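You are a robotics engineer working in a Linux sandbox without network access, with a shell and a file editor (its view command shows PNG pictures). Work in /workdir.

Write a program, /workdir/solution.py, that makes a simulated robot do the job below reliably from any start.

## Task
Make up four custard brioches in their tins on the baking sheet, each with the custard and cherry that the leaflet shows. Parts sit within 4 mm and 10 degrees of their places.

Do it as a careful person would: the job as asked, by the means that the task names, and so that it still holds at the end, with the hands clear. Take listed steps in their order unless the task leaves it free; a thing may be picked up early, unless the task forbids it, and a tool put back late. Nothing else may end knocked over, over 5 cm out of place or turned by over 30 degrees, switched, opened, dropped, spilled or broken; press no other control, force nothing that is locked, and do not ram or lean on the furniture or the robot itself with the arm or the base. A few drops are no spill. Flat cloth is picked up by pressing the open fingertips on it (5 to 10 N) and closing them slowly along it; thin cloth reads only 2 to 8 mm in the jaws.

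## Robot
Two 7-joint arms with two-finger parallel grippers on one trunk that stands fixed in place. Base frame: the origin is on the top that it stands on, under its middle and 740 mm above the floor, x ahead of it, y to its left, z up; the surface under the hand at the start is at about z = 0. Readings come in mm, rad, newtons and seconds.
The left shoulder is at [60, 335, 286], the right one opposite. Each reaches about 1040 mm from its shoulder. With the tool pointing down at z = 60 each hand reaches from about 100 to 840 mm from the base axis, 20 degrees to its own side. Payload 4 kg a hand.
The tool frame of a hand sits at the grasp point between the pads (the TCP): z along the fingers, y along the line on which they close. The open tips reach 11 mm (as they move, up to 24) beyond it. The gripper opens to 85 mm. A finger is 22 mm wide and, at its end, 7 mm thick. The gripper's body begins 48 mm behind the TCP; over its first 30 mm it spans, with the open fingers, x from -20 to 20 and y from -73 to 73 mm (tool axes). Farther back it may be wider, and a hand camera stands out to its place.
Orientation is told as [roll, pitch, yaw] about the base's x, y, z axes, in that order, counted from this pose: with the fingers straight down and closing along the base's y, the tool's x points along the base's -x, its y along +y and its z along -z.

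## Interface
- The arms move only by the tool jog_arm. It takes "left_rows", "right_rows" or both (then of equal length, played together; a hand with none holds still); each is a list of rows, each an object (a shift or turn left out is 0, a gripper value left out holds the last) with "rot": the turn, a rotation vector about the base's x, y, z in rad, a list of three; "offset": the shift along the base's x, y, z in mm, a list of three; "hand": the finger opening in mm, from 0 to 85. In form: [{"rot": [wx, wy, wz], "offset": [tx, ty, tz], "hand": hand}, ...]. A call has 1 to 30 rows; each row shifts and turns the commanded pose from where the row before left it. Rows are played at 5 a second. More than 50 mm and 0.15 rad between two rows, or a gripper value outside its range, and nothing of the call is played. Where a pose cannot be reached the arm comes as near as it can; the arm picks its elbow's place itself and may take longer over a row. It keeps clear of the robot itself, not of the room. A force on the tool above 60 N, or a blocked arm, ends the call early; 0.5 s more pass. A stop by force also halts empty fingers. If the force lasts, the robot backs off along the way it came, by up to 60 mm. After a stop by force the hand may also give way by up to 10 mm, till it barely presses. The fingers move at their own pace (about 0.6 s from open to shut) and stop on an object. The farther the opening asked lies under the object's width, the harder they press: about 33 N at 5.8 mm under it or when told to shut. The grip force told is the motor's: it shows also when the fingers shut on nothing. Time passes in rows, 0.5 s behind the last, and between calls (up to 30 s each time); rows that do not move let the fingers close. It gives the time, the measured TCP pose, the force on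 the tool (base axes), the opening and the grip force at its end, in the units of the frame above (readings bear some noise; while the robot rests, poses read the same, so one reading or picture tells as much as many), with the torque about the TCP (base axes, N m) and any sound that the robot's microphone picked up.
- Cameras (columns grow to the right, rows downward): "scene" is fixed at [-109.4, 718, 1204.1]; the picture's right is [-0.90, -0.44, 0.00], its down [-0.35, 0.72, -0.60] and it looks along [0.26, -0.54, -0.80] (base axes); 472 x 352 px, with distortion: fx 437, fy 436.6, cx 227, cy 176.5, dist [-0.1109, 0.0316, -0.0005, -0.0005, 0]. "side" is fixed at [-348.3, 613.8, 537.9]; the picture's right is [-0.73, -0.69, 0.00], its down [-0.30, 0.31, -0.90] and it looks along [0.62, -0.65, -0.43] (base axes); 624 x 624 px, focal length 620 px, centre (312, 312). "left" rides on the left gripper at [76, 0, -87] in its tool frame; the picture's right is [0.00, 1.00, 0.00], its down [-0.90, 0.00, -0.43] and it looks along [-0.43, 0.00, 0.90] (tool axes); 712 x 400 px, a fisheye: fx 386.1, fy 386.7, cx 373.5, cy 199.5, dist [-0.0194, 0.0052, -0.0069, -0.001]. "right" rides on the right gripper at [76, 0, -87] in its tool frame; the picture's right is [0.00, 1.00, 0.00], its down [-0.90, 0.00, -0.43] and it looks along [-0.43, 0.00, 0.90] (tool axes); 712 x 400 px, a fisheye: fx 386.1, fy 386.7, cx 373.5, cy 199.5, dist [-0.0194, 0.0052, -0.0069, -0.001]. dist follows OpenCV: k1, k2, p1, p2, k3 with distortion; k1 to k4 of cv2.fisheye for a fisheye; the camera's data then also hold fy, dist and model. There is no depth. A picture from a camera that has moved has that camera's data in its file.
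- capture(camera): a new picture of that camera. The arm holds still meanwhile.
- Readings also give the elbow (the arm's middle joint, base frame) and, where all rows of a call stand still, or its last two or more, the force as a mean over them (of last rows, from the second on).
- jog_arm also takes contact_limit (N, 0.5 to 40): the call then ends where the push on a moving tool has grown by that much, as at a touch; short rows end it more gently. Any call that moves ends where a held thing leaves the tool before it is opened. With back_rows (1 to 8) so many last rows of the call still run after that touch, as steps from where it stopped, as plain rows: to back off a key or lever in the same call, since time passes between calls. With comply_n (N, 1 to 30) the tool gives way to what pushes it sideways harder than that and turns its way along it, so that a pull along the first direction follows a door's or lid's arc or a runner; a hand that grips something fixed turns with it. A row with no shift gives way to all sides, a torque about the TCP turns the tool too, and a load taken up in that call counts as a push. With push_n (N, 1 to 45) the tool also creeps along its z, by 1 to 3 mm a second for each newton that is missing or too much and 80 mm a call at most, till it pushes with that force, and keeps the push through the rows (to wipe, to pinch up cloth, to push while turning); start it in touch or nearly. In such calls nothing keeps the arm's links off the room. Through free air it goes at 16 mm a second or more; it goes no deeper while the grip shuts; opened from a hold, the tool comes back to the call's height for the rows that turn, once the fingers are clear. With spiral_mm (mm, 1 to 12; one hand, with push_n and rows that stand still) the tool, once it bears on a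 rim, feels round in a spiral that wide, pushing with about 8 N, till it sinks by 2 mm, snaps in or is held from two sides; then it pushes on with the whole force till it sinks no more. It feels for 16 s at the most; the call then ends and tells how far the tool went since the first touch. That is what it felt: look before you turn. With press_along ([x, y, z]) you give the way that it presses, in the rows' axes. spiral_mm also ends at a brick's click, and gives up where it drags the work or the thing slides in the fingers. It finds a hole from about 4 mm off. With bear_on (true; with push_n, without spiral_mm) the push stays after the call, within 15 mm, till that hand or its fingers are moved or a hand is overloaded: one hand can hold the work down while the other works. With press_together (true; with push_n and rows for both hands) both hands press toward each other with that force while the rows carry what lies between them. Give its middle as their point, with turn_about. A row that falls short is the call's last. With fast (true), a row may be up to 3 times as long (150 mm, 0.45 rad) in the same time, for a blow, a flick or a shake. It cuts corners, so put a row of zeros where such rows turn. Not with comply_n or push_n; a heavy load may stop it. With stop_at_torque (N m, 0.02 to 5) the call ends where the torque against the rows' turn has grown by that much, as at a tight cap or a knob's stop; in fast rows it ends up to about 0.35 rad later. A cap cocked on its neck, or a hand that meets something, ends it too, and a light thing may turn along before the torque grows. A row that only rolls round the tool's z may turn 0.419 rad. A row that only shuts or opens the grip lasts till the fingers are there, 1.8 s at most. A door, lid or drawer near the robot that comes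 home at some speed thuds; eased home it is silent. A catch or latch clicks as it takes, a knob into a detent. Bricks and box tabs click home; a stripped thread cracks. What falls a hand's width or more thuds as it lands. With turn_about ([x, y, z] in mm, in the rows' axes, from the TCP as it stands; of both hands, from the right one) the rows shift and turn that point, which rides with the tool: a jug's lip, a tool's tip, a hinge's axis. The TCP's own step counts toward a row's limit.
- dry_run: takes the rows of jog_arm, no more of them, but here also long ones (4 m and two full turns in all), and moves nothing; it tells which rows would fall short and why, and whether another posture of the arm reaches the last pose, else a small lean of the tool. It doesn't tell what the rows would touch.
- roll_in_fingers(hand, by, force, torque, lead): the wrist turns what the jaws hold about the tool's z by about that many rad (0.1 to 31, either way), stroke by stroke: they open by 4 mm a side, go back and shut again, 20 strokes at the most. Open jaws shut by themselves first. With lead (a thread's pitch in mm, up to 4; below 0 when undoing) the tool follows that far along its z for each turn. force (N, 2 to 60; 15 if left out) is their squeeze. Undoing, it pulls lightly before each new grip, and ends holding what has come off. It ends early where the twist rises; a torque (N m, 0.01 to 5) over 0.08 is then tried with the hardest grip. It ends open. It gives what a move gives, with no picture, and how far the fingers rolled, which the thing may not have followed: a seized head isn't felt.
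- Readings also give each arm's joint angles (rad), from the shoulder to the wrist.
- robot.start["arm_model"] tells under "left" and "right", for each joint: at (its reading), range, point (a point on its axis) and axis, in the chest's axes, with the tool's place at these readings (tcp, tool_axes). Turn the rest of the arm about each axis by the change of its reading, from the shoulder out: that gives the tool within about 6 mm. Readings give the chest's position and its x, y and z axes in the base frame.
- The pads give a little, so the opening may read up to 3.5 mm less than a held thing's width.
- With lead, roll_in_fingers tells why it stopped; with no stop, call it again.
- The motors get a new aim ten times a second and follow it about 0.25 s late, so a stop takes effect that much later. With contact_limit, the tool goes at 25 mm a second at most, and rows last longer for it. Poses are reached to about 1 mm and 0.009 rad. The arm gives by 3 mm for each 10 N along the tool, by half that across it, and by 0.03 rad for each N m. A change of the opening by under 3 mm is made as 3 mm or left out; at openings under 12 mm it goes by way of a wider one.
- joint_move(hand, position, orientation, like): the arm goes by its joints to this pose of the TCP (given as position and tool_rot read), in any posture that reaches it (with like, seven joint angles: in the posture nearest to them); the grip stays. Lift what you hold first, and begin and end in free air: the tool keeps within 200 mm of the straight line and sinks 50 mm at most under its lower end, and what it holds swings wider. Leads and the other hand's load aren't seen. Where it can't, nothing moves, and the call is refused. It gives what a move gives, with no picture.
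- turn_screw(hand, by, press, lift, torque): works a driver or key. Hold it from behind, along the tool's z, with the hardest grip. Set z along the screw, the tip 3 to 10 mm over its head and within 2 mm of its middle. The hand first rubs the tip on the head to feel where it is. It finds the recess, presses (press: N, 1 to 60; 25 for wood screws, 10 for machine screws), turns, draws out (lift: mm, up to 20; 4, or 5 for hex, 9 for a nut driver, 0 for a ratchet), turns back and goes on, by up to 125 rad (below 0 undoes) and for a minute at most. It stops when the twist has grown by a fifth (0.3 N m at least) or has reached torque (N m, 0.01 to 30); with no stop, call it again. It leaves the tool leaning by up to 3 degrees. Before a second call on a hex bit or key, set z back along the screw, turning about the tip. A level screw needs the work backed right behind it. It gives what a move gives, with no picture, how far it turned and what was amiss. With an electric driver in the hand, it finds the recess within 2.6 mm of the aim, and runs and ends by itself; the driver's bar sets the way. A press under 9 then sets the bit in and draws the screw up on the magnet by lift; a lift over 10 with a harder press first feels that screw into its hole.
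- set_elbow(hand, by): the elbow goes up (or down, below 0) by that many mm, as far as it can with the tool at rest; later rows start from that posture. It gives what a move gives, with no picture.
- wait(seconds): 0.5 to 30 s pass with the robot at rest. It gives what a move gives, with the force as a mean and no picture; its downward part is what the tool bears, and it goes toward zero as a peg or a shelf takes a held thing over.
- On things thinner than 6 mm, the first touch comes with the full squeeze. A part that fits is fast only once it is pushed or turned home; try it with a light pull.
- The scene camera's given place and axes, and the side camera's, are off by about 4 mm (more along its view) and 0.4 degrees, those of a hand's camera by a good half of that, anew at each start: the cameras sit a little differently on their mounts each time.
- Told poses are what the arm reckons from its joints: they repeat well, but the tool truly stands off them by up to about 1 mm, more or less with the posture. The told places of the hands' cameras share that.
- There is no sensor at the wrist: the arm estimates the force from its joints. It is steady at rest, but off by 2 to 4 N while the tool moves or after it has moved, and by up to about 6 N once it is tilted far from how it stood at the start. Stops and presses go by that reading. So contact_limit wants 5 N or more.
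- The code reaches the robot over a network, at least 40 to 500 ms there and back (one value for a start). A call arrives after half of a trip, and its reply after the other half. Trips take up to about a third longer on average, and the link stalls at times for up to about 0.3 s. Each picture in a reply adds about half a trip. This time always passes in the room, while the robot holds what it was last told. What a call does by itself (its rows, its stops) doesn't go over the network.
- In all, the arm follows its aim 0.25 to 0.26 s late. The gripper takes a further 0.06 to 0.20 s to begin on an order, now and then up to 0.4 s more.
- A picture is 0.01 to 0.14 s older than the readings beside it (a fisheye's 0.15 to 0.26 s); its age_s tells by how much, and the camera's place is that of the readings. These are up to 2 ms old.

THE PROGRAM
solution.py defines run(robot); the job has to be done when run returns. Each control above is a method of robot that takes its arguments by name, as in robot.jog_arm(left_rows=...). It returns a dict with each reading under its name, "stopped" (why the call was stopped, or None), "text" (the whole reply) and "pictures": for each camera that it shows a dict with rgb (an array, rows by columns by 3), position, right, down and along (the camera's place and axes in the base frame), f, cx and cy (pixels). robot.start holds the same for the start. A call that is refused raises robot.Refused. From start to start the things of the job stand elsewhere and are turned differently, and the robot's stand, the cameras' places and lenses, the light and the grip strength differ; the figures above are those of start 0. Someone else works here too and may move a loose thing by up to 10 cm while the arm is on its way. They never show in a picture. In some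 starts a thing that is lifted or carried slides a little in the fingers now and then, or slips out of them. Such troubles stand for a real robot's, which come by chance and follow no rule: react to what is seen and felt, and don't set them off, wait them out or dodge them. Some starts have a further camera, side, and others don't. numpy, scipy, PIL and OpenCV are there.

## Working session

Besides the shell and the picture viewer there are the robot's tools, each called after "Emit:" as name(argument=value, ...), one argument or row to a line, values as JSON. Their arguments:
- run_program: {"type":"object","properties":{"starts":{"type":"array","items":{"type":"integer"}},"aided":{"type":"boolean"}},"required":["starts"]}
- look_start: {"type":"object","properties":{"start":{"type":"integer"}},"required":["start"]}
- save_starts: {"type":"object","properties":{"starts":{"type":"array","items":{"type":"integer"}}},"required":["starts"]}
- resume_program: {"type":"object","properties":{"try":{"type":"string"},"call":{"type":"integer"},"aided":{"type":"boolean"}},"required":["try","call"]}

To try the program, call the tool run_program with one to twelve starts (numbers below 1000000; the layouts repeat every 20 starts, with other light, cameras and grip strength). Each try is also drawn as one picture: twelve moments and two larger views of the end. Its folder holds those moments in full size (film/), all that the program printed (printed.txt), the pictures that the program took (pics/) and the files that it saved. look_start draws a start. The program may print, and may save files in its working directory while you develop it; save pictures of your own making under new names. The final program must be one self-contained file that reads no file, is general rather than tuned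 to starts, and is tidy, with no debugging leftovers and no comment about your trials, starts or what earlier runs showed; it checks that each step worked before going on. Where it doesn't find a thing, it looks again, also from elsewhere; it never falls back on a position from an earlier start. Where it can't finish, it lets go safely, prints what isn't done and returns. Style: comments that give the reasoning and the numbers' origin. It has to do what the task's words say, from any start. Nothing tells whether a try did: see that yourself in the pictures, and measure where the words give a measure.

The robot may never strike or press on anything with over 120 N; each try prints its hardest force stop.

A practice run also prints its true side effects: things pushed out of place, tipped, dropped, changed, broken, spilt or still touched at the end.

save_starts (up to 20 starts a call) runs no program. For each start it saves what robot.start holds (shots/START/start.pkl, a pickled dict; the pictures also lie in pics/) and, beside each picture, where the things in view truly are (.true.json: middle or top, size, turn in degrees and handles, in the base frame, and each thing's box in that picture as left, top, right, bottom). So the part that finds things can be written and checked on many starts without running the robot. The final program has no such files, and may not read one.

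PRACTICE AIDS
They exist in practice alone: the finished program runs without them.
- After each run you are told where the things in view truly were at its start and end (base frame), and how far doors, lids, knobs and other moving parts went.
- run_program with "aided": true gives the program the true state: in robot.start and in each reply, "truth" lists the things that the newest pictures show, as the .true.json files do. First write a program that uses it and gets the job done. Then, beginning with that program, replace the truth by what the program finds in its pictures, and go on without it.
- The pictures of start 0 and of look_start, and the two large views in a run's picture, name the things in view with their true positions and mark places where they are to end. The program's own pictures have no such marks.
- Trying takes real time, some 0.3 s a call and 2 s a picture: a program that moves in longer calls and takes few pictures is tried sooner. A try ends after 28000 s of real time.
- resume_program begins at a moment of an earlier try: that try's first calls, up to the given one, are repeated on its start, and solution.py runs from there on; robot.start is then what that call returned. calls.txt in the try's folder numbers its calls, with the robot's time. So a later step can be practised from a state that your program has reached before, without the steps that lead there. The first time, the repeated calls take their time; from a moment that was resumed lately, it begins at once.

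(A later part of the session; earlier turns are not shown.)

Emit:
run_program(
  starts=[600,601,602,603,605,610,611,615,617,624],
  aided=true,
)

```text
start 600: the program ran to its end; ended at 1008 s after 834 calls; force stops 0; side effects: none; picture: runs/021_start600/film.png
truly, at the start (base frame, mm): ringed baking sheet middle [345.0, -100.0, 19.0], turned -90.0 degrees; silver fluted tin middle [165.0, 40.0, 19.0], turned -173.0 degrees; hollowed dough ball middle [185.0, 147.0, 32.0], turned 7.0 degrees; set vanilla custard middle [465.0, -245.0, 23.0], turned -80.0 degrees; red candied cherry middle [300.0, -280.0, 21.0], turned -90.0 degrees; silver fluted tin middle [270.0, 357.0, 25.0], turned -177.0 degrees; hollowed dough ball middle [476.0, 275.0, 32.0], turned -16.0 degrees; set vanilla custard middle [470.0, -344.0, 23.0], turned -46.0 degrees; red candied cherry middle [240.0, -345.0, 21.0], turned -90.0 degrees; black fluted tin middle [385.0, 245.0, 25.0], turned 153.0 degrees; hollowed dough ball middle [461.0, -552.0, 32.0], turned 157.0 degrees; set chocolate custard middle [348.0, -417.0, 23.0], turned -135.0 degrees; green candied cherry middle [240.0, -280.0, 21.0], turned -90.0 degrees; black fluted tin middle [505.0, 180.0, 25.0], turned -53.0 degrees; hollowed dough ball middle [276.0, -401.0, 32.0], turned -122.0 degrees; set chocolate custard middle [368.0, -354.0, 23.0], turned 28.0 degrees
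truly, at the end (base frame, mm): ringed baking sheet middle [345.0, -100.0, 19.0], turned -90.0 degrees; silver fluted tin middle [395.0, -151.0, 29.0], turned -169.0 degrees; hollowed dough ball middle [295.0, -49.0, 39.0], turned 8.0 degrees; set vanilla custard middle [395.0, -150.0, 58.0], turned -14.0 degrees; red candied cherry middle [294.0, -50.0, 72.0], turned -90.0 degrees; silver fluted tin middle [294.0, -50.0, 29.0], turned -175.0 degrees; hollowed dough ball middle [396.0, -50.0, 39.0], turned -15.0 degrees; set vanilla custard middle [294.0, -50.0, 58.0], turned -46.0 degrees; red candied cherry middle [395.0, -150.0, 72.0], turned -118.0 degrees; black fluted tin middle [295.0, -150.0, 29.0], turned 154.0 degrees; hollowed dough ball middle [297.0, -150.0, 39.0], turned 158.0 degrees; set chocolate custard middle [296.0, -150.0, 58.0], turned -135.0 degrees; green candied cherry middle [395.0, -49.0, 72.0], turned -90.0 degrees; black fluted tin middle [396.0, -51.0, 29.0], turned -51.0 degrees; hollowed dough ball middle [396.0, -150.0, 39.0], turned -122.0 degrees; set chocolate custard middle [395.0, -50.0, 58.0], turned 27.0 degrees
Taking stock: the part has slipped out of the fingers.
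Taking stock: the part has slipped out of the fingers.
Taking stock: the part has slipped out of the fingers.
Taking stock: the fingers didn't get hold of the red cherry.
All four brioches are made up.

start 601: the program ran to its end; ended at 1124 s after 862 calls; force stops 0; side effects: none; picture: runs/021_start601/film.png
truly, at the start (base frame, mm): ringed baking sheet middle [331.0, -94.0, 19.0], turned -91.0 degrees; silver fluted tin middle [176.0, 214.0, 25.0], turned 11.0 degrees; hollowed dough ball middle [474.0, 155.0, 32.0], turned 97.0 degrees; set vanilla custard middle [488.0, -65.0, 23.0], turned -7.0 degrees; red candied cherry middle [283.0, -273.0, 21.0], turned -91.0 degrees; silver fluted tin middle [419.0, 353.0, 25.0], turned -58.0 degrees; hollowed dough ball middle [317.0, 307.0, 32.0], turned -109.0 degrees; set vanilla custard middle [235.0, -408.0, 23.0], turned -110.0 degrees; red candied cherry middle [222.0, -337.0, 21.0], turned -91.0 degrees; black fluted tin middle [201.0, 327.0, 25.0], turned -89.0 degrees; hollowed dough ball middle [484.0, -435.0, 32.0], turned 56.0 degrees; set chocolate custard middle [361.0, -341.0, 23.0], turned -114.0 degrees; green candied cherry middle [223.0, -272.0, 21.0], turned -91.0 degrees; black fluted tin middle [522.0, 236.0, 20.0], turned -38.0 degrees; hollowed dough ball middle [312.0, -472.0, 32.0], turned 37.0 degrees; set chocolate custard middle [287.0, -584.0, 13.0], turned -175.0 degrees
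truly, at the end (base frame, mm): ringed baking sheet middle [331.0, -94.0, 19.0], turned -91.0 degrees; silver fluted tin middle [282.0, -43.0, 29.0], turned 12.0 degrees; hollowed dough ball middle [282.0, -43.0, 39.0], turned 98.0 degrees; set vanilla custard middle [282.0, -44.0, 58.0], turned -8.0 degrees; red candied cherry middle [282.0, -44.0, 72.0], turned -90.0 degrees; silver fluted tin middle [379.0, -145.0, 29.0], turned -56.0 degrees; hollowed dough ball middle [281.0, -143.0, 39.0], turned -45.0 degrees; set vanilla custard middle [379.0, -145.0, 58.0], turned -109.0 degrees; red candied cherry middle [379.0, -145.0, 72.0], turned -90.0 degrees; black fluted tin middle [381.0, -44.0, 29.0], turned -135.0 degrees; hollowed dough ball middle [381.0, -145.0, 39.0], turned 55.0 degrees; set chocolate custard middle [382.0, -46.0, 58.0], turned -113.0 degrees; green candied cherry middle [382.0, -46.0, 72.0], turned -93.0 degrees; black fluted tin middle [280.0, -142.0, 29.0], turned 45.0 degrees; hollowed dough ball middle [382.0, -45.0, 39.0], turned 38.0 degrees; set chocolate custard middle [280.0, -142.0, 58.0], turned 165.0 degrees
Taking stock: the part has slipped out of the fingers.
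Taking stock: the silver tin isn't where it was.
Taking stock: the black tin isn't where it was.
Taking stock: the part has slipped out of the fingers.
Taking stock: the part has slipped out of the fingers.
All four brioches are made up.

start 602: the program ran to its end; ended at 1261 s after 997 calls; force stops 0; side effects: none; picture: runs/021_start602/film.png
truly, at the start (base frame, mm): ringed baking sheet middle [345.0, -100.0, 19.0], turned -90.0 degrees; silver fluted tin middle [249.0, 268.0, 25.0], turned -27.0 degrees; hollowed dough ball middle [366.0, 386.0, 22.0], turned 118.0 degrees; set vanilla custard middle [490.0, -73.0, 23.0], turned -18.0 degrees; red candied cherry middle [300.0, -280.0, 21.0], turned -90.0 degrees; silver fluted tin middle [167.0, -39.0, 19.0], turned 109.0 degrees; hollowed dough ball middle [498.0, 194.0, 32.0], turned -5.0 degrees; set vanilla custard middle [509.0, -375.0, 23.0], turned 72.0 degrees; red candied cherry middle [240.0, -345.0, 21.0], turned -90.0 degrees; black fluted tin middle [237.0, 85.0, 25.0], turned -62.0 degrees; hollowed dough ball middle [303.0, -547.0, 32.0], turned -106.0 degrees; set chocolate custard middle [372.0, -331.0, 23.0], turned -130.0 degrees; green candied cherry middle [240.0, -280.0, 21.0], turned -90.0 degrees; black fluted tin middle [397.0, 275.0, 25.0], turned 139.0 degrees; hollowed dough ball middle [220.0, -494.0, 32.0], turned -79.0 degrees; set chocolate custard middle [183.0, -305.0, 23.0], turned 46.0 degrees
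truly, at the end (base frame, mm): ringed baking sheet middle [345.0, -100.0, 19.0], turned -90.0 degrees; silver fluted tin middle [295.0, -50.0, 29.0], turned -27.0 degrees; hollowed dough ball middle [397.0, -51.0, 39.0], turned 107.0 degrees; set vanilla custard middle [490.0, -73.0, 23.0], turned -18.0 degrees; red candied cherry middle [300.0, -280.0, 21.0], turned -90.0 degrees; silver fluted tin middle [395.0, -150.0, 29.0], turned 111.0 degrees; hollowed dough ball middle [295.0, -50.0, 39.0], turned -6.0 degrees; set vanilla custard middle [509.0, -375.0, 23.0], turned 72.0 degrees; red candied cherry middle [240.0, -345.0, 21.0], turned -90.0 degrees; black fluted tin middle [397.0, -51.0, 29.0], turned -56.0 degrees; hollowed dough ball middle [396.0, -151.0, 39.0], turned -105.0 degrees; set chocolate custard middle [372.0, -331.0, 23.0], turned -130.0 degrees; green candied cherry middle [240.0, -280.0, 21.0], turned -90.0 degrees; black fluted tin middle [296.0, -149.0, 29.0], turned 137.0 degrees; hollowed dough ball middle [242.0, -482.0, 34.0], turned -69.0 degrees; set chocolate custard middle [183.0, -305.0, 23.0], turned 46.0 degrees
Taking stock: the part has slipped out of the fingers.
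Taking stock: the part has slipped out of the fingers.
Taking stock: there is no way to grip the dough ball.
Taking stock: there is no way to grip the dough ball.
Taking stock: there is no way to grip the dough ball.
Taking stock: there is no way to grip the dough ball.
Taking stock: there is no way to grip the dough ball.
Taking stock: there is no way to grip the dough ball.
Taking stock: there is no way to grip the dough ball.
Taking stock: there is no way to grip the dough ball.
Taking stock: there is no way to grip the dough ball.
Taking stock: there is no way to grip the dough ball.
Taking stock: there is no way to grip the dough ball.
Taking stock: there is no way to grip the dough ball.
Taking stock: there is no way to grip the dough ball.
Taking stock: there is no way to grip the dough ball.
Taking stock: there is no way to grip the dough ball.
Taking stock: there is no way to grip the dough ball.
Taking stock: there is no way to grip the dough ball.
Taking stock: there is no way to grip the dough ball.
Taking stock: there is no way to grip the dough ball.
Taking stock: there is no way to grip the dough ball.
Taking stock: there is no way to grip the dough ball.
Taking stock: there is no way to grip the dough ball.
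Taking stock: there is no way to grip the dough ball.
Taking stock: there is no way to grip the dough ball.
Taking stock: there is no way to grip the dough ball.
Taking stock: there is no way to grip the dough ball.
Taking stock: there is no way to grip the dough ball.
Taking stock: there is no way to grip the dough ball.
Taking stock: there is no way to grip the dough ball.
Taking stock: there is no way to grip the dough ball.
Not done: vanilla custard on ring 1, red cherry on ring 1, vanilla custard on ring 2, red cherry on ring 2, dough ball on ring 3, chocolate custard on ring 3, green cherry on ring 3, dough ball on ring 4, chocolate custard on ring 4, green cherry on ring 4.

start 603: the program ran to its end; ended at 1261 s after 1179 calls; force stops 0; side effects: none; picture: runs/021_start603/film.png
truly, at the start (base frame, mm): ringed baking sheet middle [345.0, 100.0, 19.0], turned -90.0 degrees; silver fluted tin middle [167.0, 114.0, 19.0], turned -17.0 degrees; hollowed dough ball middle [324.0, 424.0, 32.0], turned 101.0 degrees; set vanilla custard middle [493.0, 51.0, 23.0], turned -129.0 degrees; red candied cherry middle [300.0, -80.0, 21.0], turned -90.0 degrees; silver fluted tin middle [297.0, 540.0, 25.0], turned 170.0 degrees; hollowed dough ball middle [207.0, 261.0, 32.0], turned 137.0 degrees; set vanilla custard middle [367.0, -193.0, 23.0], turned 2.0 degrees; red candied cherry middle [240.0, -145.0, 21.0], turned -90.0 degrees; black fluted tin middle [324.0, 257.0, 25.0], turned 96.0 degrees; hollowed dough ball middle [452.0, -310.0, 32.0], turned 25.0 degrees; set chocolate custard middle [249.0, -220.0, 23.0], turned 114.0 degrees; green candied cherry middle [240.0, -80.0, 21.0], turned -90.0 degrees; black fluted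 tin middle [460.0, 407.0, 25.0], turned -52.0 degrees; hollowed dough ball middle [465.0, -147.0, 32.0], turned -8.0 degrees; set chocolate custard middle [454.0, -211.0, 23.0], turned 105.0 degrees
truly, at the end (base frame, mm): ringed baking sheet middle [345.0, 100.0, 19.0], turned -90.0 degrees; silver fluted tin middle [394.0, 49.0, 29.0], turned -15.0 degrees; hollowed dough ball middle [395.0, 150.0, 39.0], turned 103.0 degrees; set vanilla custard middle [295.0, 150.0, 58.0], turned -128.0 degrees; red candied cherry middle [300.0, -80.0, 21.0], turned -90.0 degrees; silver fluted tin middle [294.0, 150.0, 29.0], turned 156.0 degrees; hollowed dough ball middle [294.0, 149.0, 39.0], turned 135.0 degrees; set vanilla custard middle [394.0, 49.0, 58.0], turned 2.0 degrees; red candied cherry middle [240.0, -145.0, 21.0], turned -90.0 degrees; black fluted tin middle [394.0, 150.0, 29.0], turned 97.0 degrees; hollowed dough ball middle [296.0, 49.0, 39.0], turned 22.0 degrees; set chocolate custard middle [249.0, -220.0, 23.0], turned 114.0 degrees; green candied cherry middle [240.0, -80.0, 21.0], turned -90.0 degrees; black fluted tin middle [295.0, 50.0, 29.0], turned -52.0 degrees; hollowed dough ball middle [395.0, 50.0, 39.0], turned -9.0 degrees; set chocolate custard middle [421.0, 83.0, 29.0], turned -74.0 degrees
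Taking stock: the silver tin isn't where it was.
Taking stock: the part has slipped out of the fingers.
Taking stock: the silver tin isn't where it was.
Taking stock: the part has slipped out of the fingers.
Taking stock: there is no way to grip the chocolate custard.
Taking stock: the silver tin isn't where it was.
Taking stock: there is no way to grip the chocolate custard.
Taking stock: the silver tin isn't where it was.
Taking stock: there is no way to grip the chocolate custard.
Taking stock: the silver tin isn't where it was.
Taking stock: there is no way to grip the chocolate custard.
Taking stock: the silver tin isn't where it was.
Taking stock: there is no way to grip the chocolate custard.
Taking stock: there is no way to grip the chocolate custard.
Taking stock: there is no way to grip the chocolate custard.
Taking stock: there is no way to grip the chocolate custard.
Taking stock: there is no way to grip the silver tin.
Taking stock: the silver tin isn't where it was.
Taking stock: the part has slipped out of the fingers.
Taking stock: there is no way to grip the chocolate custard.
Taking stock: there is no way to grip the chocolate custard.
Taking stock: there is no way to grip the chocolate custard.
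Taking stock: there is no way to grip the chocolate custard.
Taking stock: there is no way to grip the chocolate custard.
Taking stock: there is no way to grip the chocolate custard.
Taking stock: there is no way to grip the chocolate custard.
Taking stock: there is no way to grip the chocolate custard.
Taking stock: there is no way to grip the chocolate custard.
Taking stock: there is no way to grip the chocolate custard.
Taking stock: there is no way to grip the chocolate custard.
Taking stock: there is no way to grip the chocolate custard.
Taking stock: there is no way to grip the chocolate custard.
Taking stock: there is no way to grip the chocolate custard.
Taking stock: there is no way to grip the chocolate custard.
Not done: red cherry on ring 1, red cherry on ring 2, chocolate custard on ring 3, green cherry on ring 3, chocolate custard on ring 4, green cherry on ring 4.

start 605: the program ran to its end; ended at 960 s after 727 calls; force stops 0; side effects: none; picture: runs/021_start605/film.png
truly, at the start (base frame, mm): ringed baking sheet middle [329.0, -25.0, 19.0], turned -90.0 degrees; silver fluted tin middle [187.0, 175.0, 25.0], turned -164.0 degrees; hollowed dough ball middle [295.0, 412.0, 32.0], turned -174.0 degrees; set vanilla custard middle [450.0, -169.0, 23.0], turned -71.0 degrees; red candied cherry middle [285.0, -205.0, 21.0], turned -90.0 degrees; silver fluted tin middle [177.0, -22.0, 25.0], turned -178.0 degrees; hollowed dough ball middle [178.0, 335.0, 32.0], turned 122.0 degrees; set vanilla custard middle [241.0, -498.0, 11.0], turned 176.0 degrees; red candied cherry middle [225.0, -270.0, 21.0], turned -90.0 degrees; black fluted tin middle [228.0, 257.0, 25.0], turned -4.0 degrees; hollowed dough ball middle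 [403.0, -479.0, 32.0], turned 151.0 degrees; set chocolate custard middle [307.0, -431.0, 23.0], turned 5.0 degrees; green candied cherry middle [225.0, -205.0, 21.0], turned -90.0 degrees; black fluted tin middle [378.0, 317.0, 25.0], turned 71.0 degrees; hollowed dough ball middle [416.0, -338.0, 32.0], turned -150.0 degrees; set chocolate custard middle [454.0, -410.0, 23.0], turned 99.0 degrees
truly, at the end (base frame, mm): ringed baking sheet middle [329.0, -25.0, 19.0], turned -90.0 degrees; silver fluted tin middle [379.0, -74.0, 29.0], turned -159.0 degrees; hollowed dough ball middle [380.0, 27.0, 39.0], turned -173.0 degrees; set vanilla custard middle [278.0, 25.0, 58.0], turned -74.0 degrees; red candied cherry middle [278.0, 25.0, 72.0], turned 99.0 degrees; silver fluted tin middle [279.0, 26.0, 29.0], turned -178.0 degrees; hollowed dough ball middle [279.0, 26.0, 39.0], turned -135.0 degrees; set vanilla custard middle [379.0, -75.0, 58.0], turned -168.0 degrees; red candied cherry middle [379.0, -75.0, 72.0], turned -90.0 degrees; black fluted tin middle [379.0, 27.0, 29.0], turned -6.0 degrees; hollowed dough ball middle [280.0, -75.0, 39.0], turned 151.0 degrees; set chocolate custard middle [279.0, -75.0, 58.0], turned 5.0 degrees; green candied cherry middle [378.0, 26.0, 72.0], turned -90.0 degrees; black fluted tin middle [280.0, -75.0, 29.0], turned 73.0 degrees; hollowed dough ball middle [380.0, -75.0, 39.0], turned -165.0 degrees; set chocolate custard middle [378.0, 26.0, 58.0], turned 102.0 degrees
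Taking stock: the part has slipped out of the fingers.
Taking stock: the part has slipped out of the fingers.
Taking stock: the chocolate custard isn't where it was.
Taking stock: the part has slipped out of the fingers.
All four brioches are made up.

start 610: the program ran to its end; ended at 1252 s after 938 calls; force stops 0; side effects: none; picture: runs/021_start610/film.png
truly, at the start (base frame, mm): ringed baking sheet middle [345.0, -150.0, 19.0], turned -90.0 degrees; silver fluted tin middle [503.0, 242.0, 25.0], turned 134.0 degrees; hollowed dough ball middle [352.0, 241.0, 32.0], turned -171.0 degrees; set vanilla custard middle [469.0, -311.0, 23.0], turned 125.0 degrees; red candied cherry middle [300.0, -330.0, 21.0], turned -90.0 degrees; silver fluted tin middle [353.0, 16.0, 25.0], turned -107.0 degrees; hollowed dough ball middle [196.0, 197.0, 32.0], turned -134.0 degrees; set vanilla custard middle [231.0, -462.0, 23.0], turned -62.0 degrees; red candied cherry middle [240.0, -395.0, 21.0], turned -90.0 degrees; black fluted tin middle [456.0, 129.0, 25.0], turned -53.0 degrees; hollowed dough ball middle [440.0, -458.0, 32.0], turned 8.0 degrees; set chocolate custard middle [500.0, -436.0, 23.0], turned -22.0 degrees; green candied cherry middle [240.0, -330.0, 21.0], turned -90.0 degrees; black fluted tin middle [205.0, 72.0, 25.0], turned 90.0 degrees; hollowed dough ball middle [236.0, -542.0, 32.0], turned 50.0 degrees; set chocolate custard middle [317.0, -479.0, 23.0], turned -124.0 degrees
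truly, at the end (base frame, mm): ringed baking sheet middle [345.0, -150.0, 19.0], turned -90.0 degrees; silver fluted tin middle [396.0, -200.0, 29.0], turned 135.0 degrees; hollowed dough ball middle [396.0, -102.0, 39.0], turned -168.0 degrees; set vanilla custard middle [297.0, -102.0, 58.0], turned 132.0 degrees; red candied cherry middle [297.0, -102.0, 72.0], turned -90.0 degrees; silver fluted tin middle [295.0, -101.0, 29.0], turned -107.0 degrees; hollowed dough ball middle [297.0, -101.0, 39.0], turned -135.0 degrees; set vanilla custard middle [397.0, -202.0, 58.0], turned -63.0 degrees; red candied cherry middle [396.0, -201.0, 73.0], turned -147.0 degrees; black fluted tin middle [395.0, -101.0, 29.0], turned -52.0 degrees; hollowed dough ball middle [295.0, -200.0, 39.0], turned 75.0 degrees; set chocolate custard middle [396.0, -101.0, 58.0], turned -22.0 degrees; green candied cherry middle [396.0, -101.0, 72.0], turned -57.0 degrees; black fluted tin middle [296.0, -200.0, 29.0], turned 89.0 degrees; hollowed dough ball middle [397.0, -202.0, 39.0], turned 45.0 degrees; set chocolate custard middle [295.0, -201.0, 58.0], turned -107.0 degrees
Taking stock: the part has slipped out of the fingers.
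Taking stock: the dough ball isn't where it was.
Taking stock: the seat for the red cherry isn't as it was.
Taking stock: the chocolate custard isn't where it was.
Taking stock: the part has slipped out of the fingers.
Taking stock: the part has slipped out of the fingers.
All four brioches are made up.

start 611: the program ran to its end; ended at 1161 s after 923 calls; force stops 0; side effects: none; picture: runs/021_start611/film.png
truly, at the start (base frame, mm): ringed baking sheet middle [345.0, -150.0, 19.0], turned -90.0 degrees; silver fluted tin middle [159.0, -150.0, 20.0], turned 71.0 degrees; hollowed dough ball middle [470.0, 229.0, 32.0], turned 117.0 degrees; set vanilla custard middle [485.0, -361.0, 23.0], turned 1.0 degrees; red candied cherry middle [300.0, -330.0, 21.0], turned -90.0 degrees; silver fluted tin middle [364.0, 324.0, 19.0], turned 90.0 degrees; hollowed dough ball middle [269.0, 211.0, 32.0], turned -2.0 degrees; set vanilla custard middle [499.0, -461.0, 23.0], turned 179.0 degrees; red candied cherry middle [240.0, -395.0, 21.0], turned -90.0 degrees; black fluted tin middle [164.0, 4.0, 18.0], turned 93.0 degrees; hollowed dough ball middle [359.0, -545.0, 32.0], turned -5.0 degrees; set chocolate custard middle [423.0, -289.0, 23.0], turned 73.0 degrees; green candied cherry middle [240.0, -330.0, 21.0], turned -90.0 degrees; black fluted tin middle [225.0, 127.0, 25.0], turned -35.0 degrees; hollowed dough ball middle [158.0, -344.0, 22.0], turned 117.0 degrees; set chocolate custard middle [490.0, -573.0, 23.0], turned -112.0 degrees
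truly, at the end (base frame, mm): ringed baking sheet middle [345.0, -150.0, 19.0], turned -90.0 degrees; silver fluted tin middle [296.0, -100.0, 29.0], turned 45.0 degrees; hollowed dough ball middle [395.0, -100.0, 39.0], turned 114.0 degrees; set vanilla custard middle [295.0, -100.0, 58.0], turned 0.0 degrees; red candied cherry middle [295.0, -100.0, 72.0], turned -89.0 degrees; silver fluted tin middle [395.0, -199.0, 29.0], turned 61.0 degrees; hollowed dough ball middle [296.0, -100.0, 39.0], turned -2.0 degrees; set vanilla custard middle [396.0, -200.0, 58.0], turned -174.0 degrees; red candied cherry middle [396.0, -200.0, 72.0], turned -93.0 degrees; black fluted tin middle [295.0, -199.0, 29.0], turned 93.0 degrees; hollowed dough ball middle [396.0, -199.0, 39.0], turned -5.0 degrees; set chocolate custard middle [395.0, -101.0, 58.0], turned 73.0 degrees; green candied cherry middle [395.0, -101.0, 72.0], turned -93.0 degrees; black fluted tin middle [395.0, -100.0, 29.0], turned -35.0 degrees; hollowed dough ball middle [296.0, -200.0, 39.0], turned 165.0 degrees; set chocolate custard middle [295.0, -200.0, 58.0], turned -97.0 degrees
Taking stock: the part has slipped out of the fingers.
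Taking stock: the dough ball isn't where it was.
Taking stock: the part has slipped out of the fingers.
Taking stock: the part has slipped out of the fingers.
All four brioches are made up.

start 615: the program ran to its end; ended at 1126 s after 970 calls; force stops 0; side effects: none; picture: runs/021_start615/film.png
truly, at the start (base frame, mm): ringed baking sheet middle [339.0, 3.0, 19.0], turned -91.0 degrees; silver fluted tin middle [393.0, 478.0, 19.0], turned 118.0 degrees; hollowed dough ball middle [218.0, 214.0, 32.0], turned 76.0 degrees; set vanilla custard middle [463.0, 144.0, 23.0], turned -51.0 degrees; red candied cherry middle [292.0, -176.0, 21.0], turned -91.0 degrees; silver fluted tin middle [314.0, 262.0, 25.0], turned 164.0 degrees; hollowed dough ball middle [528.0, 311.0, 21.0], turned -99.0 degrees; set vanilla custard middle [295.0, -367.0, 23.0], turned 15.0 degrees; red candied cherry middle [231.0, -240.0, 21.0], turned -91.0 degrees; black fluted tin middle [190.0, 335.0, 25.0], turned -131.0 degrees; hollowed dough ball middle [259.0, -486.0, 22.0], turned 55.0 degrees; set chocolate custard middle [361.0, -155.0, 23.0], turned -157.0 degrees; green candied cherry middle [232.0, -175.0, 21.0], turned -91.0 degrees; black fluted tin middle [425.0, 337.0, 25.0], turned 53.0 degrees; hollowed dough ball middle [390.0, -452.0, 32.0], turned -174.0 degrees; set chocolate custard middle [406.0, -387.0, 23.0], turned -113.0 degrees
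truly, at the end (base frame, mm): ringed baking sheet middle [339.0, 3.0, 19.0], turned -91.0 degrees; silver fluted tin middle [387.0, -48.0, 29.0], turned 112.0 degrees; hollowed dough ball middle [289.0, 55.0, 39.0], turned 75.0 degrees; set vanilla custard middle [289.0, 54.0, 58.0], turned -50.0 degrees; red candied cherry middle [289.0, 54.0, 72.0], turned -91.0 degrees; silver fluted tin middle [289.0, 54.0, 29.0], turned 165.0 degrees; hollowed dough ball middle [390.0, 52.0, 39.0], turned -165.0 degrees; set vanilla custard middle [388.0, -48.0, 58.0], turned 15.0 degrees; red candied cherry middle [387.0, -47.0, 73.0], turned -90.0 degrees; black fluted tin middle [290.0, -46.0, 29.0], turned -102.0 degrees; hollowed dough ball middle [290.0, -46.0, 39.0], turned 15.0 degrees; set chocolate custard middle [390.0, 52.0, 58.0], turned -158.0 degrees; green candied cherry middle [390.0, 52.0, 72.0], turned -91.0 degrees; black fluted tin middle [390.0, 52.0, 29.0], turned 52.0 degrees; hollowed dough ball middle [388.0, -47.0, 39.0], turned -173.0 degrees; set chocolate custard middle [288.0, -46.0, 58.0], turned -108.0 degrees
Taking stock: the part has slipped out of the fingers.
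Taking stock: the part has slipped out of the fingers.
Taking stock: the part has slipped out of the fingers.
Taking stock: the part has slipped out of the fingers.
All four brioches are made up.

start 617: the program ran to its end; ended at 958 s after 706 calls; force stops 0; side effects: none; picture: runs/021_start617/film.png
truly, at the start (base frame, mm): ringed baking sheet middle [335.0, -139.0, 19.0], turned -89.0 degrees; silver fluted tin middle [314.0, 47.0, 25.0], turned 104.0 degrees; hollowed dough ball middle [332.0, 270.0, 32.0], turned 81.0 degrees; set vanilla custard middle [468.0, -340.0, 23.0], turned 105.0 degrees; red candied cherry middle [294.0, -320.0, 21.0], turned -89.0 degrees; silver fluted tin middle [338.0, 142.0, 25.0], turned 79.0 degrees; hollowed dough ball middle [183.0, 8.0, 32.0], turned -97.0 degrees; set vanilla custard middle [460.0, -536.0, 23.0], turned -46.0 degrees; red candied cherry middle [235.0, -387.0, 21.0], turned -89.0 degrees; black fluted tin middle [219.0, 231.0, 25.0], turned 122.0 degrees; hollowed dough ball middle [322.0, -483.0, 32.0], turned 40.0 degrees; set chocolate custard middle [217.0, -425.0, 23.0], turned -96.0 degrees; green candied cherry middle [234.0, -322.0, 21.0], turned -89.0 degrees; black fluted tin middle [515.0, 193.0, 20.0], turned 149.0 degrees; hollowed dough ball middle [226.0, -505.0, 32.0], turned -29.0 degrees; set chocolate custard middle [298.0, -579.0, 23.0], turned 108.0 degrees
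truly, at the end (base frame, mm): ringed baking sheet middle [335.0, -139.0, 19.0], turned -89.0 degrees; silver fluted tin middle [284.0, -91.0, 29.0], turned 105.0 degrees; hollowed dough ball middle [384.0, -88.0, 39.0], turned 79.0 degrees; set vanilla custard middle [284.0, -91.0, 58.0], turned 105.0 degrees; red candied cherry middle [284.0, -91.0, 72.0], turned -89.0 degrees; silver fluted tin middle [386.0, -189.0, 29.0], turned 78.0 degrees; hollowed dough ball middle [285.0, -91.0, 39.0], turned -98.0 degrees; set vanilla custard middle [386.0, -189.0, 58.0], turned -46.0 degrees; red candied cherry middle [386.0, -189.0, 72.0], turned -88.0 degrees; black fluted tin middle [384.0, -88.0, 29.0], turned 122.0 degrees; hollowed dough ball middle [386.0, -188.0, 39.0], turned 41.0 degrees; set chocolate custard middle [383.0, -88.0, 58.0], turned -96.0 degrees; green candied cherry middle [383.0, -88.0, 72.0], turned -89.0 degrees; black fluted tin middle [286.0, -191.0, 29.0], turned 165.0 degrees; hollowed dough ball middle [288.0, -190.0, 39.0], turned 15.0 degrees; set chocolate custard middle [287.0, -191.0, 58.0], turned 139.0 degrees
Taking stock: the part has slipped out of the fingers.
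Taking stock: the part has slipped out of the fingers.
All four brioches are made up.

start 624: the program ran to its end; ended at 806 s after 730 calls; force stops 0; side effects: none; picture: runs/021_start624/film.png
truly, at the start (base frame, mm): ringed baking sheet middle [314.0, -69.0, 19.0], turned -89.0 degrees; silver fluted tin middle [337.0, 177.0, 25.0], turned -165.0 degrees; hollowed dough ball middle [199.0, 308.0, 32.0], turned 55.0 degrees; set vanilla custard middle [465.0, -53.0, 23.0], turned -153.0 degrees; red candied cherry middle [273.0, -250.0, 21.0], turned -89.0 degrees; silver fluted tin middle [484.0, 199.0, 20.0], turned 85.0 degrees; hollowed dough ball middle [275.0, 365.0, 32.0], turned -74.0 degrees; set vanilla custard middle [245.0, -368.0, 23.0], turned -24.0 degrees; red candied cherry middle [215.0, -316.0, 21.0], turned -89.0 degrees; black fluted tin middle [185.0, 201.0, 25.0], turned -108.0 degrees; hollowed dough ball middle [379.0, -370.0, 32.0], turned 89.0 degrees; set chocolate custard middle [288.0, -562.0, 13.0], turned -167.0 degrees; green candied cherry middle [213.0, -251.0, 21.0], turned -89.0 degrees; black fluted tin middle [450.0, 355.0, 25.0], turned 65.0 degrees; hollowed dough ball middle [470.0, -464.0, 32.0], turned 39.0 degrees; set chocolate custard middle [170.0, -262.0, 23.0], turned 125.0 degrees
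truly, at the end (base frame, mm): ringed baking sheet middle [314.0, -69.0, 19.0], turned -89.0 degrees; silver fluted tin middle [262.0, -20.0, 29.0], turned -165.0 degrees; hollowed dough ball middle [262.0, -20.0, 39.0], turned 41.0 degrees; set vanilla custard middle [262.0, -20.0, 58.0], turned -154.0 degrees; red candied cherry middle [262.0, -20.0, 72.0], turned -89.0 degrees; silver fluted tin middle [367.0, -118.0, 29.0], turned 77.0 degrees; hollowed dough ball middle [363.0, -17.0, 39.0], turned -75.0 degrees; set vanilla custard middle [365.0, -117.0, 58.0], turned -23.0 degrees; red candied cherry middle [365.0, -117.0, 72.0], turned -74.0 degrees; black fluted tin middle [363.0, -17.0, 29.0], turned -106.0 degrees; hollowed dough ball middle [366.0, -117.0, 39.0], turned 90.0 degrees; set chocolate custard middle [265.0, -120.0, 58.0], turned -98.0 degrees; green candied cherry middle [363.0, -18.0, 72.0], turned -92.0 degrees; black fluted tin middle [266.0, -121.0, 29.0], turned 65.0 degrees; hollowed dough ball middle [266.0, -120.0, 39.0], turned 42.0 degrees; set chocolate custard middle [363.0, -18.0, 58.0], turned 155.0 degrees
Taking stock: the part has slipped out of the fingers.
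Taking stock: the silver tin isn't where it was.
Taking stock: the part has slipped out of the fingers.
Taking stock: the part has slipped out of the fingers.
All four brioches are made up.
```

```bash
cd /workdir; python3 verdict.py 021 | grep -v "no way to grip\|slipped"; grep -n -A14 "DROP" runs/021_start602/log.txt | cut -c1-330 | tail -32
```

```text
600 worst 2.0 ['green3?'] calls 834 pics 108 time 1008 cpu 75 takes 23 
      ! the fingers didn't get hold of the red cherry
601 worst 1.2 ['green3?'] calls 862 pics 120 time 1123 cpu 83 takes 24 
      ! the silver tin isn't where it was
      ! the black tin isn't where it was
602 worst 2.2 ['vanilla0?', 'red0?', 'vanilla1?', 'red1?', 'chocolate2?', 'green2?', 'dough3?', 'chocolate3?', 'green3?'] calls 997 pics 241 time 1260 cpu 183 takes 40 
603 worst 1.4 ['red0?', 'red1?', 'chocolate2?', 'green2?', 'chocolate3?', 'green3?'] calls 1179 pics 281 time 1260 cpu 213 takes 44 
      ! the silver tin isn't where it was
      ! the silver tin isn't where it was
      ! the silver tin isn't where it was
      ! the silver tin isn't where it was
      ! the silver tin isn't where it was
      ! the silver tin isn't where it was
      ! the silver tin isn't where it was
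605 worst 2.2 ['green3?'] calls 727 pics 99 time 959 cpu 68 takes 21 
      ! the chocolate custard isn't where it was
610 worst 2.8 ['green3?'] calls 938 pics 123 time 1252 cpu 86 takes 25 
      ! the dough ball isn't where it was
      ! the seat for the red cherry isn't as it was
      ! the chocolate custard isn't where it was
611 worst 1.4 ['green3?'] calls 923 pics 122 time 1160 cpu 88 takes 26 
      ! the dough ball isn't where it was
615 worst 1.9 ['green3?'] calls 970 pics 116 time 1125 cpu 76 takes 23 
617 worst 2.1 ['green3?'] calls 706 pics 90 time 957 cpu 61 takes 19 
624 worst 2.1 ['green3?'] calls 730 pics 105 time 805 cpu 71 takes 21 
      ! the silver tin isn't where it was
113:      DROP dough ball [221.7, -496.6, 106.2, -0.8, 0.1]
114-    firmness -> w46.9 f0.12
115-    firmness -> w46.9 f0.12
116-    measure_load -> load [-0.5, 0.0, 24.6] [0.15, 0.0, -0.99] seen [-2.4, -0.1, 23.3] s0.01 w46.9 f0.1 TRUE [-14.5, 24.5, 70.9] tilt 64 vs 0
117-   !! SETBACK the part has slipped out of the fingers
118-#230 t344 recover 1
119-  refresh -> dough ball@[301.3, -547.3, 32.0] t0 az117 s0.86 [true err [-1.7, -0.3, -0.0] tilt 0]; chocolate custard@[182.9, -307.3, 23.0] t0 az4 s0.68 [true err [-0.1, -2.3, -0.0] tilt 0]; red cherry@[238.8, -346.0, 20.3] t0 az-12 s0.95 [true err [-1.2, -1.0, -0.7] tilt 0]; green cherry@[298.6, -346.0, 20.3] t0 az41 s0.97 [
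120-#240 t353 advance 1
121- #240 t353 take dough ball@[301.3, -547.3, 32.0] t0 az117 s0.86 dough ball@[395.4, -150.1, 38.5] t0 az0 s0.00 True
122-   refresh -> dough ball@[302.0, -547.3, 32.0] t0 az-18 s0.81 [true err [-1.0, -0.3, -0.0] tilt 0] lacking {}
123-  #245 t362 close_on dough ball@[302.0, -547.3, 32.0] t0 az-18 s0.81 right [301.96, -547.33, 54.81, -0.52, 0.0] o74 c0.5
124-    firmness -> w47.2 f0.55
125-    firmness -> w46.5 f0.72
126-    firmness -> w46.5 f0.45
127-    firmness -> w45.9 f0.77
--
174:      DROP dough ball [395.5, -49.4, 105.4, 0.0, -0.0]
175-    firmness -> w46.5 f0.05
176-    firmness -> w46.5 f0.05
177-    measure_load -> load [0.4, 0.0, 23.1] [-0.0, 0.01, -1.0] seen [1.0, -1.3, 23.5] s0.15 w46.5 f0.1 TRUE [-0.9, -2.1, 66.4] tilt 0 vs 0
178-   !! SETBACK the part has slipped out of the fingers
179-#398 t574 recover 2
180- #398 t574 check_sheet
181-   refit_sheet -> 0.89 [345.3, -100.1] 0.0
182-    perched -> dough ball@[396.6, -52.0, 51.7] t176 az27 s0.90 [true err [-0.4, -1.0, 12.7] tilt 0]
183-   refresh -> vanilla custard@[490.0, -74.2, 23.0] t0 az-160 s0.81 [true err [-0.0, -1.2, -0.0] tilt 0]; red cherry@[299.1, -281.9, 20.3] t0 az165 s0.88 [true err [-0.9, -1.9, -0.7] tilt 0]; dough ball@[396.6, -52.0, 51.7] t176 az27 s0.90 [true err [-0.4, -1.0, 12.7] tilt 0] lacking {}
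184-   check_top -> True dough ball n3 off [-0.2, -0.3] s0.86 tilt 0.6 s0.86 [true err [0.0, -0.4, -0.5] tilt 0]
185-   check_top -> True dough ball n3 off [0.2, -1.1] s0.87 tilt 0.8 s0.87 [true err [-0.5, -0.1, -0.5] tilt 0]
186-   check_top -> True black tin n3 off [0.7, 0.5] s0.72 tilt 0.7 s0.74 [true err [-0.0, -0.6, -0.0] tilt 0]
187-#408 t583 advance 2
188- #408 t583 take dough ball@[396.6, -52.0, 51.7] t176 az27 s0.90 dough ball@[395.2, -50.1, 38.5] t0 az0 s0.00 True
```

```bash
cd /workdir && grep -n "DROP\|SETBACK\| take " runs/021_start603/log.txt | cut -c1-170 | sed -n 1,70p; grep -n -B8 -A8 "get hold" runs/021_start600/log.txt | cut -c1-260
```

```text
22: #19 t22 take silver tin@[296.7, 539.4, 24.5] t0 az-70 s0.71 silver tin@[295.1, 148.9, 29.0] t0 az0 s0.00 True
25:  !! SETBACK the silver tin isn't where it was
29: #32 t42 take silver tin@[247.5, 496.5, 24.5] t0 az64 s0.77 silver tin@[295.1, 148.9, 29.0] t0 az0 s0.00 True
41: #59 t72 take silver tin@[166.6, 113.1, 19.1] t26 az-178 s0.63 silver tin@[395.9, 49.7, 29.0] t0 az0 s0.00 True
54:      DROP silver tin [325.3, -291.1, 98.7, 0.0, 0.2]
58:   !! SETBACK the part has slipped out of the fingers
62: #108 t133 take silver tin@[378.3, 33.4, 37.7] t64 az29 s0.60 silver tin@[395.9, 49.7, 29.0] t0 az0 s0.00 False
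66:  !! SETBACK the silver tin isn't where it was
73: #127 t150 take silver tin@[329.0, -291.4, 24.5] t0 az-177 s0.71 silver tin@[395.5, 49.6, 29.0] t0 az0 s0.00 True
85: #154 t182 take black tin@[325.1, 256.6, 24.5] t0 az-98 s0.83 black tin@[394.9, 149.8, 29.0] t0 az0 s0.00 True
97: #179 t209 take black tin@[460.3, 406.1, 24.5] t0 az-81 s0.77 black tin@[295.1, 49.3, 29.0] t0 az0 s0.00 True
117: #214 t248 take dough ball@[207.0, 260.0, 32.0] t0 az115 s0.76 dough ball@[295.0, 149.3, 38.5] t0 az0 s0.00 True
135: #261 t310 take dough ball@[464.9, -147.6, 32.0] t0 az171 s0.82 dough ball@[395.4, 49.7, 38.5] t0 az0 s0.00 True
148: #294 t347 take dough ball@[325.0, 424.1, 32.0] t0 az149 s0.83 dough ball@[395.0, 149.7, 38.5] t0 az0 s0.00 True
163: #333 t395 take dough ball@[451.8, -310.4, 32.0] t0 az-175 s0.83 dough ball@[295.4, 49.3, 38.5] t0 az0 s0.00 True
185: #377 t444 take vanilla custard@[493.6, 50.7, 23.0] t0 az-5 s0.85 vanilla custard@[295.4, 149.8, 58.0] t0 az0 s0.00 True
199: #402 t474 take vanilla custard@[367.0, -193.5, 23.0] t0 az-13 s0.92 vanilla custard@[395.3, 49.7, 58.0] t0 az0 s0.00 True
214: #433 t508 take chocolate custard@[453.9, -211.0, 23.0] t0 az97 s0.61 chocolate custard@[395.4, 149.7, 58.0] t0 az0 s0.00 True
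225:      DROP chocolate custard [435.1, 149.4, 113.2, 0.0, 0.0]
229:   !! SETBACK the part has slipped out of the fingers
245: #471 t545 take chocolate custard@[428.9, 134.0, 27.5] t0 az-151 s0.65 chocolate custard@[395.6, 149.6, 58.0] t0 az0 s0.00 True
252:  !! SETBACK there is no way to grip the chocolate custard
264: #497 t574 take silver tin@[435.3, 166.3, 37.7] t63 az0 s0.62 chocolate custard@[397.0, 150.0, 58.0] t0 az0 s0.00 False
268:  !! SETBACK the silver tin isn't where it was
280: #516 t592 take chocolate custard@[428.7, 134.8, 29.0] t89 az-119 s0.59 chocolate custard@[395.1, 149.7, 58.0] t0 az0 s0.00 True
285:  !! SETBACK there is no way to grip the chocolate custard
297: #538 t616 take silver tin@[431.9, 181.5, 29.0] t179 az-124 s0.60 chocolate custard@[396.9, 150.0, 58.0] t0 az0 s0.00 False
301:  !! SETBACK the silver tin isn't where it was
313: #557 t634 take chocolate custard@[430.2, 132.7, 29.2] t90 az-119 s0.76 chocolate custard@[395.3, 149.7, 58.0] t0 az0 s0.00 True
318:  !! SETBACK there is no way to grip the chocolate custard
330: #579 t657 take silver tin@[435.7, 166.1, 37.7] t64 az1 s0.63 chocolate custard@[397.6, 149.9, 58.0] t0 az0 s0.00 False
334:  !! SETBACK the silver tin isn't where it was
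346: #598 t675 take chocolate custard@[428.6, 134.3, 29.0] t88 az-119 s0.60 chocolate custard@[395.2, 149.7, 58.0] t0 az0 s0.00 True
351:  !! SETBACK there is no way to grip the chocolate custard
363: #620 t699 take silver tin@[435.0, 166.1, 37.7] t64 az0 s0.62 chocolate custard@[297.0, 49.9, 58.0] t0 az0 s0.00 False
368:  !! SETBACK the silver tin isn't where it was
380: #642 t721 take chocolate custard@[429.8, 133.3, 28.8] t88 az-115 s0.56 chocolate custard@[295.2, 49.6, 58.0] t0 az0 s0.00 True
385:  !! SETBACK there is no way to grip the chocolate custard
397: #664 t746 take chocolate custard@[429.2, 132.3, 28.9] t89 az-108 s0.50 chocolate custard@[296.4, 49.5, 58.0] t0 az0 s0.00 True
402:  !! SETBACK there is no way to grip the chocolate custard
414: #686 t770 take chocolate custard@[428.8, 133.4, 28.9] t89 az-119 s0.65 chocolate custard@[297.1, 50.0, 58.0] t0 az0 s0.00 True
419:  !! SETBACK there is no way to grip the chocolate custard
431: #708 t792 take chocolate custard@[430.2, 132.4, 29.1] t90 az-116 s0.68 chocolate custard@[297.0, 50.0, 58.0] t0 az0 s0.00 True
436:  !! SETBACK there is no way to grip the chocolate custard
448: #730 t814 take silver tin@[431.0, 179.8, 29.0] t179 az175 s0.63 chocolate custard@[297.2, 50.0, 58.0] t0 az0 s0.00 False
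452:  !! SETBACK there is no way to grip the silver tin
464: #749 t839 take silver tin@[431.0, 179.8, 29.0] t179 az175 s0.63 chocolate custard@[295.1, 49.6, 58.0] t0 az0 s0.00 False
468:  !! SETBACK the silver tin isn't where it was
480: #768 t856 take chocolate custard@[428.2, 136.1, 29.2] t90 az-125 s0.65 chocolate custard@[294.5, 51.9, 58.0] t0 az0 s0.00 True
497:      DROP chocolate custard [441.8, 73.4, 96.7, -0.5, -0.2]
501:  !! SETBACK the part has slipped out of the fingers
526: #857 t951 take chocolate custard@[420.2, 82.7, 29.1] t89 az17 s0.73 red cherry@[294.5, 149.9, 72.0] t0 az0 s0.00 False
531:  !! SETBACK there is no way to grip the chocolate custard
543: #879 t972 take chocolate custard@[420.3, 83.0, 29.0] t91 az-164 s0.62 red cherry@[295.9, 149.4, 72.0] t0 az0 s0.00 False
548:  !! SETBACK there is no way to grip the chocolate custard
560: #901 t993 take chocolate custard@[422.3, 82.3, 28.9] t90 az-164 s0.64 red cherry@[295.4, 149.5, 72.0] t0 az0 s0.00 False
565:  !! SETBACK there is no way to grip the chocolate custard
577: #923 t1014 take chocolate custard@[422.3, 82.2, 29.1] t90 az-165 s0.64 red cherry@[296.0, 149.3, 72.0] t0 az0 s0.00 False
582:  !! SETBACK there is no way to grip the chocolate custard
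594: #945 t1035 take chocolate custard@[422.6, 82.3, 29.0] t90 az-164 s0.63 red cherry@[295.8, 149.3, 72.0] t0 az0 s0.00 False
599:  !! SETBACK there is no way to grip the chocolate custard
611: #967 t1055 take chocolate custard@[422.3, 82.3, 29.0] t90 az-165 s0.66 red cherry@[295.9, 149.6, 72.0] t0 az0 s0.00 False
616:  !! SETBACK there is no way to grip the chocolate custard
628: #989 t1076 take chocolate custard@[422.3, 81.8, 29.0] t89 az-165 s0.63 red cherry@[295.9, 149.3, 72.0] t0 az0 s0.00 False
633:  !! SETBACK there is no way to grip the chocolate custard
645: #1011 t1096 take chocolate custard@[422.2, 82.1, 29.0] t90 az-164 s0.64 red cherry@[295.9, 149.6, 72.0] t0 az0 s0.00 False
650:  !! SETBACK there is no way to grip the chocolate custard
662: #1033 t1117 take chocolate custard@[422.3, 81.8, 29.1] t90 az-164 s0.65 red cherry@[395.6, 49.6, 72.0] t0 az0 s0.00 False
667:  !! SETBACK there is no way to grip the chocolate custard
679: #1055 t1137 take chocolate custard@[422.4, 81.9, 29.1] t90 az-164 s0.66 red cherry@[395.7, 49.4, 72.0] t0 az0 s0.00 False
343-    firmness -> w17.9 f0.08
344-    firmness -> w17.9 f0.08
345-    firmness -> w17.1 f0.03
346-    firmness -> w17.1 f0.08
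347-    firmness -> w17.1 f0.08
348-    firmness -> w16.0 f0.03
349-    firmness -> w15.1 f0.03
350-    firmness -> w15.1 f0.10
351:   !! SETBACK the fingers didn't get hold of the red cherry
352-#723 t878 recover 1
353-  refresh -> green cherry@[300.7, -345.7, 20.3] t0 az-156 s0.95 [true err [60.7, -65.7, -0.7] tilt 0]; green cherry@[240.5, -280.5, 20.3] t0 az67 s0.87 [true err [0.5, -0.5, -0.7] tilt 0]; red cherry@[307.3, -281.2, 20.3] t0 az-172 s0.88 [true err [0.3, -0
354-#734 t889 advance 1
355- #734 t889 take red cherry@[307.3, -281.2, 20.3] t0 az-172 s0.88 red cherry@[393.9, -150.0, 72.0] t0 az0 s0.00 True
356-   refresh -> green cherry@[300.4, -344.7, 20.3] t0 az119 s0.96 [true err [60.4, -64.7, -0.7] tilt 0]; green cherry@[240.7, -279.8, 20.3] t0 az106 s0.98 [true err [0.7, 0.2, -0.7] tilt 0]; red cherry@[307.1, -280.5, 20.3] t0 az147 s0.97 [true err [0.1, 0.5
357-  #739 t898 close_on red cherry@[307.1, -280.5, 20.3] t0 az147 s0.97 left [304.16, -279.74, 40.68, -0.26, -0.15] o44 c0.7
358-    firmness -> w18.8 f0.73
359-   close_on -> w18.8 f1.0
```

```bash
cd /workdir && sed -n 322,342p runs/021_start600/log.txt | cut -c1-330; grep -n -B5 -A3 "isn't as it was" runs/021_start610/log.txt | cut -c1-220; grep -n -B3 "chocolate custard isn't where" runs/021_start610/log.txt runs/021_start605/log.txt | cut -c1-330; grep -c DROP runs/021*/log.txt | tr '\n' ' '; grep -c "SETBACK.*slipped" runs/021*/log.txt | tr '\n' ' '
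```

```text
   tell_ends -> chocolate custard@[295.3, -150.6, 58.0] t0 az-136 s0.50 [true err [-0.7, -0.6, -0.0] tilt 0] 0.48/+0.99 0.37/+0.95 0.37/+0.83
  check_top -> True chocolate custard n3 off [1.4, -0.1] s0.50 tilt 4.0 s0.52 [true err [-0.7, -0.6, -0.0] tilt 0]
#647 t776 advance 0
 #647 t776 take red cherry@[298.1, -280.6, 20.3] t0 az-103 s0.80 red cherry@[293.4, -50.4, 72.0] t0 az0 s0.00 True
   refresh -> red cherry@[299.3, -280.2, 20.3] t0 az13 s0.97 [true err [-0.7, -0.2, -0.7] tilt 0]; green cherry@[299.8, -345.3, 20.3] t0 az125 s0.97 [true err [59.8, -65.3, -0.7] tilt 0]; green cherry@[239.3, -280.5, 20.3] t0 az-159 s0.96 [true err [-0.7, -0.5, -0.7] tilt 0] lacking {}
  #652 t784 close_on red cherry@[299.3, -280.2, 20.3] t0 az13 s0.97 right [302.38, -280.22, 40.68, 0.0, 0.15] o44 c0.9
    firmness -> w18.8 f0.75
   close_on -> w18.8 f0.5
 #658 t793 leave 0 True
   firmness -> w18.8 f0.85
   measure_load -> load [0.1, 0.0, 20.6] [0.15, 0.0, -0.99] seen [0.7, -0.1, 21.0] s0.89 w18.8 f1.0 TRUE [0.2, 0.2, 20.1] tilt 0 vs 0
    tell_ends -> vanilla custard@[293.3, -50.9, 58.0] t0 az-146 s0.84 [true err [-0.7, -0.9, -0.0] tilt 0] 
   check_top -> True vanilla custard n1 off [-0.2, -0.5] s0.84 tilt 0.0 s0.84 [true err [-0.7, -0.9, -0.0] tilt 0]
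  #667 t801 set_down right [296.63, -50.44, 95.37, 0.0, 0.15] o44 c0.3
   set_down -> miss [-0.23, 0.14, -0.17, 0.0, -0.0]
   check_top -> True red cherry n1 off [0.1, -0.4] s0.94 tilt 0.0 s0.94 [true err [-0.4, -0.9, 0.0] tilt 0]
#671 t806 advance 1
 #671 t806 take red cherry@[238.0, -344.1, 20.3] t0 az12 s0.97 red cherry@[393.9, -150.0, 72.0] t0 az0 s0.00 True
  #671 t806 park
   refresh -> red cherry@[240.8, -344.8, 20.3] t0 az109 s0.97 [true err [0.8, 0.2, -0.7] tilt 0]; green cherry@[299.8, -345.3, 20.3] t0 az125 s0.97 [true err [59.8, -65.3, -0.7] tilt 0]; green cherry@[241.1, -280.0, 20.3] t0 az-111 s0.98 [true err [1.1, -0.0, -0.7] tilt 0] lacking {}
  #679 t823 close_on red cherry@[240.8, -344.8, 20.3] t0 az109 s0.97 left [239.3, -342.14, 40.68, -1.05, -0.15] o44 c1.0
291-   close_on -> w18.0 f1.4
292- #624 t860 leave 1 True
293-   measure_load -> load [-0.2, 0.0, 20.9] [-0.3, -0.0, -0.95] seen [0.0, 0.3, 21.0] s0.82 w18.0 f1.8 TRUE [1.7, -0.2, 20.6] tilt 0 vs 0
294-    tell_ends -> vanilla custard@[397.9, -203.4, 58.0] t0 az86 s0.73 [true err [0.9, -1.4, -0.0] tilt 0] 
295-   check_top -> False vanilla custard n1 off [3.5, -3.9] s0.73 tilt 0.0 s0.73 [true err [0.9, -1.4, -0.0] tilt 0]
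296:  !! SETBACK the seat for the red cherry isn't as it was
297-#629 t864 recover 1
298- #629 t864 leave 1 False
299-   measure_load -> load [-0.2, 0.0, 20.9] [-0.3, -0.0, -0.95] seen [0.3, 0.8, 21.2] s0.76 w18.0 f1.2 TRUE [1.9, 0.8, 19.6] tilt 0 vs 0
runs/021_start610/log.txt-333-#698 t947 advance 3
runs/021_start610/log.txt-334- #698 t947 take chocolate custard@[296.3, 44.4, 23.0] t0 az0 s0.52 chocolate custard@[295.5, -201.4, 58.0] t0 az0 s0.00 True
runs/021_start610/log.txt-335-   refresh -> chocolate custard@[287.4, 43.9, 23.0] t0 az105 s0.58 [true err [1.4, -1.1, -0.0] tilt 0] lacking {}
runs/021_start610/log.txt:336:  !! SETBACK the chocolate custard isn't where it was
--
runs/021_start605/log.txt-236-#464 t619 advance 2
runs/021_start605/log.txt-237- #464 t619 take chocolate custard@[454.5, -409.8, 23.0] t0 az136 s0.75 chocolate custard@[378.8, 25.1, 58.0] t0 az0 s0.00 True
runs/021_start605/log.txt-238-   refresh -> chocolate custard@[389.8, -425.4, 23.0] t0 az82 s0.57 [true err [17.8, 3.6, -0.0] tilt 0] lacking {}
runs/021_start605/log.txt:239:  !! SETBACK the chocolate custard isn't where it was
runs/021_start600/log.txt:3 runs/021_start601/log.txt:3 runs/021_start602/log.txt:2 runs/021_start603/log.txt:3 runs/021_start605/log.txt:3 runs/021_start610/log.txt:3 runs/021_start611/log.txt:3 runs/021_start615/log.txt:3 runs/021_start617/log.txt:2 runs/021_start624/log.txt:3 runs/021_start600/log.txt:3 runs/021_start601/log.txt:3 runs/021_start602/log.txt:2 runs/021_start603/log.txt:3 runs/021_start605/log.txt:3 runs/021_start610/log.txt:3 runs/021_start611/log.txt:3 runs/021_start615/log.txt:4 runs/021_start617/log.txt:2 runs/021_start624/log.txt:3 
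```

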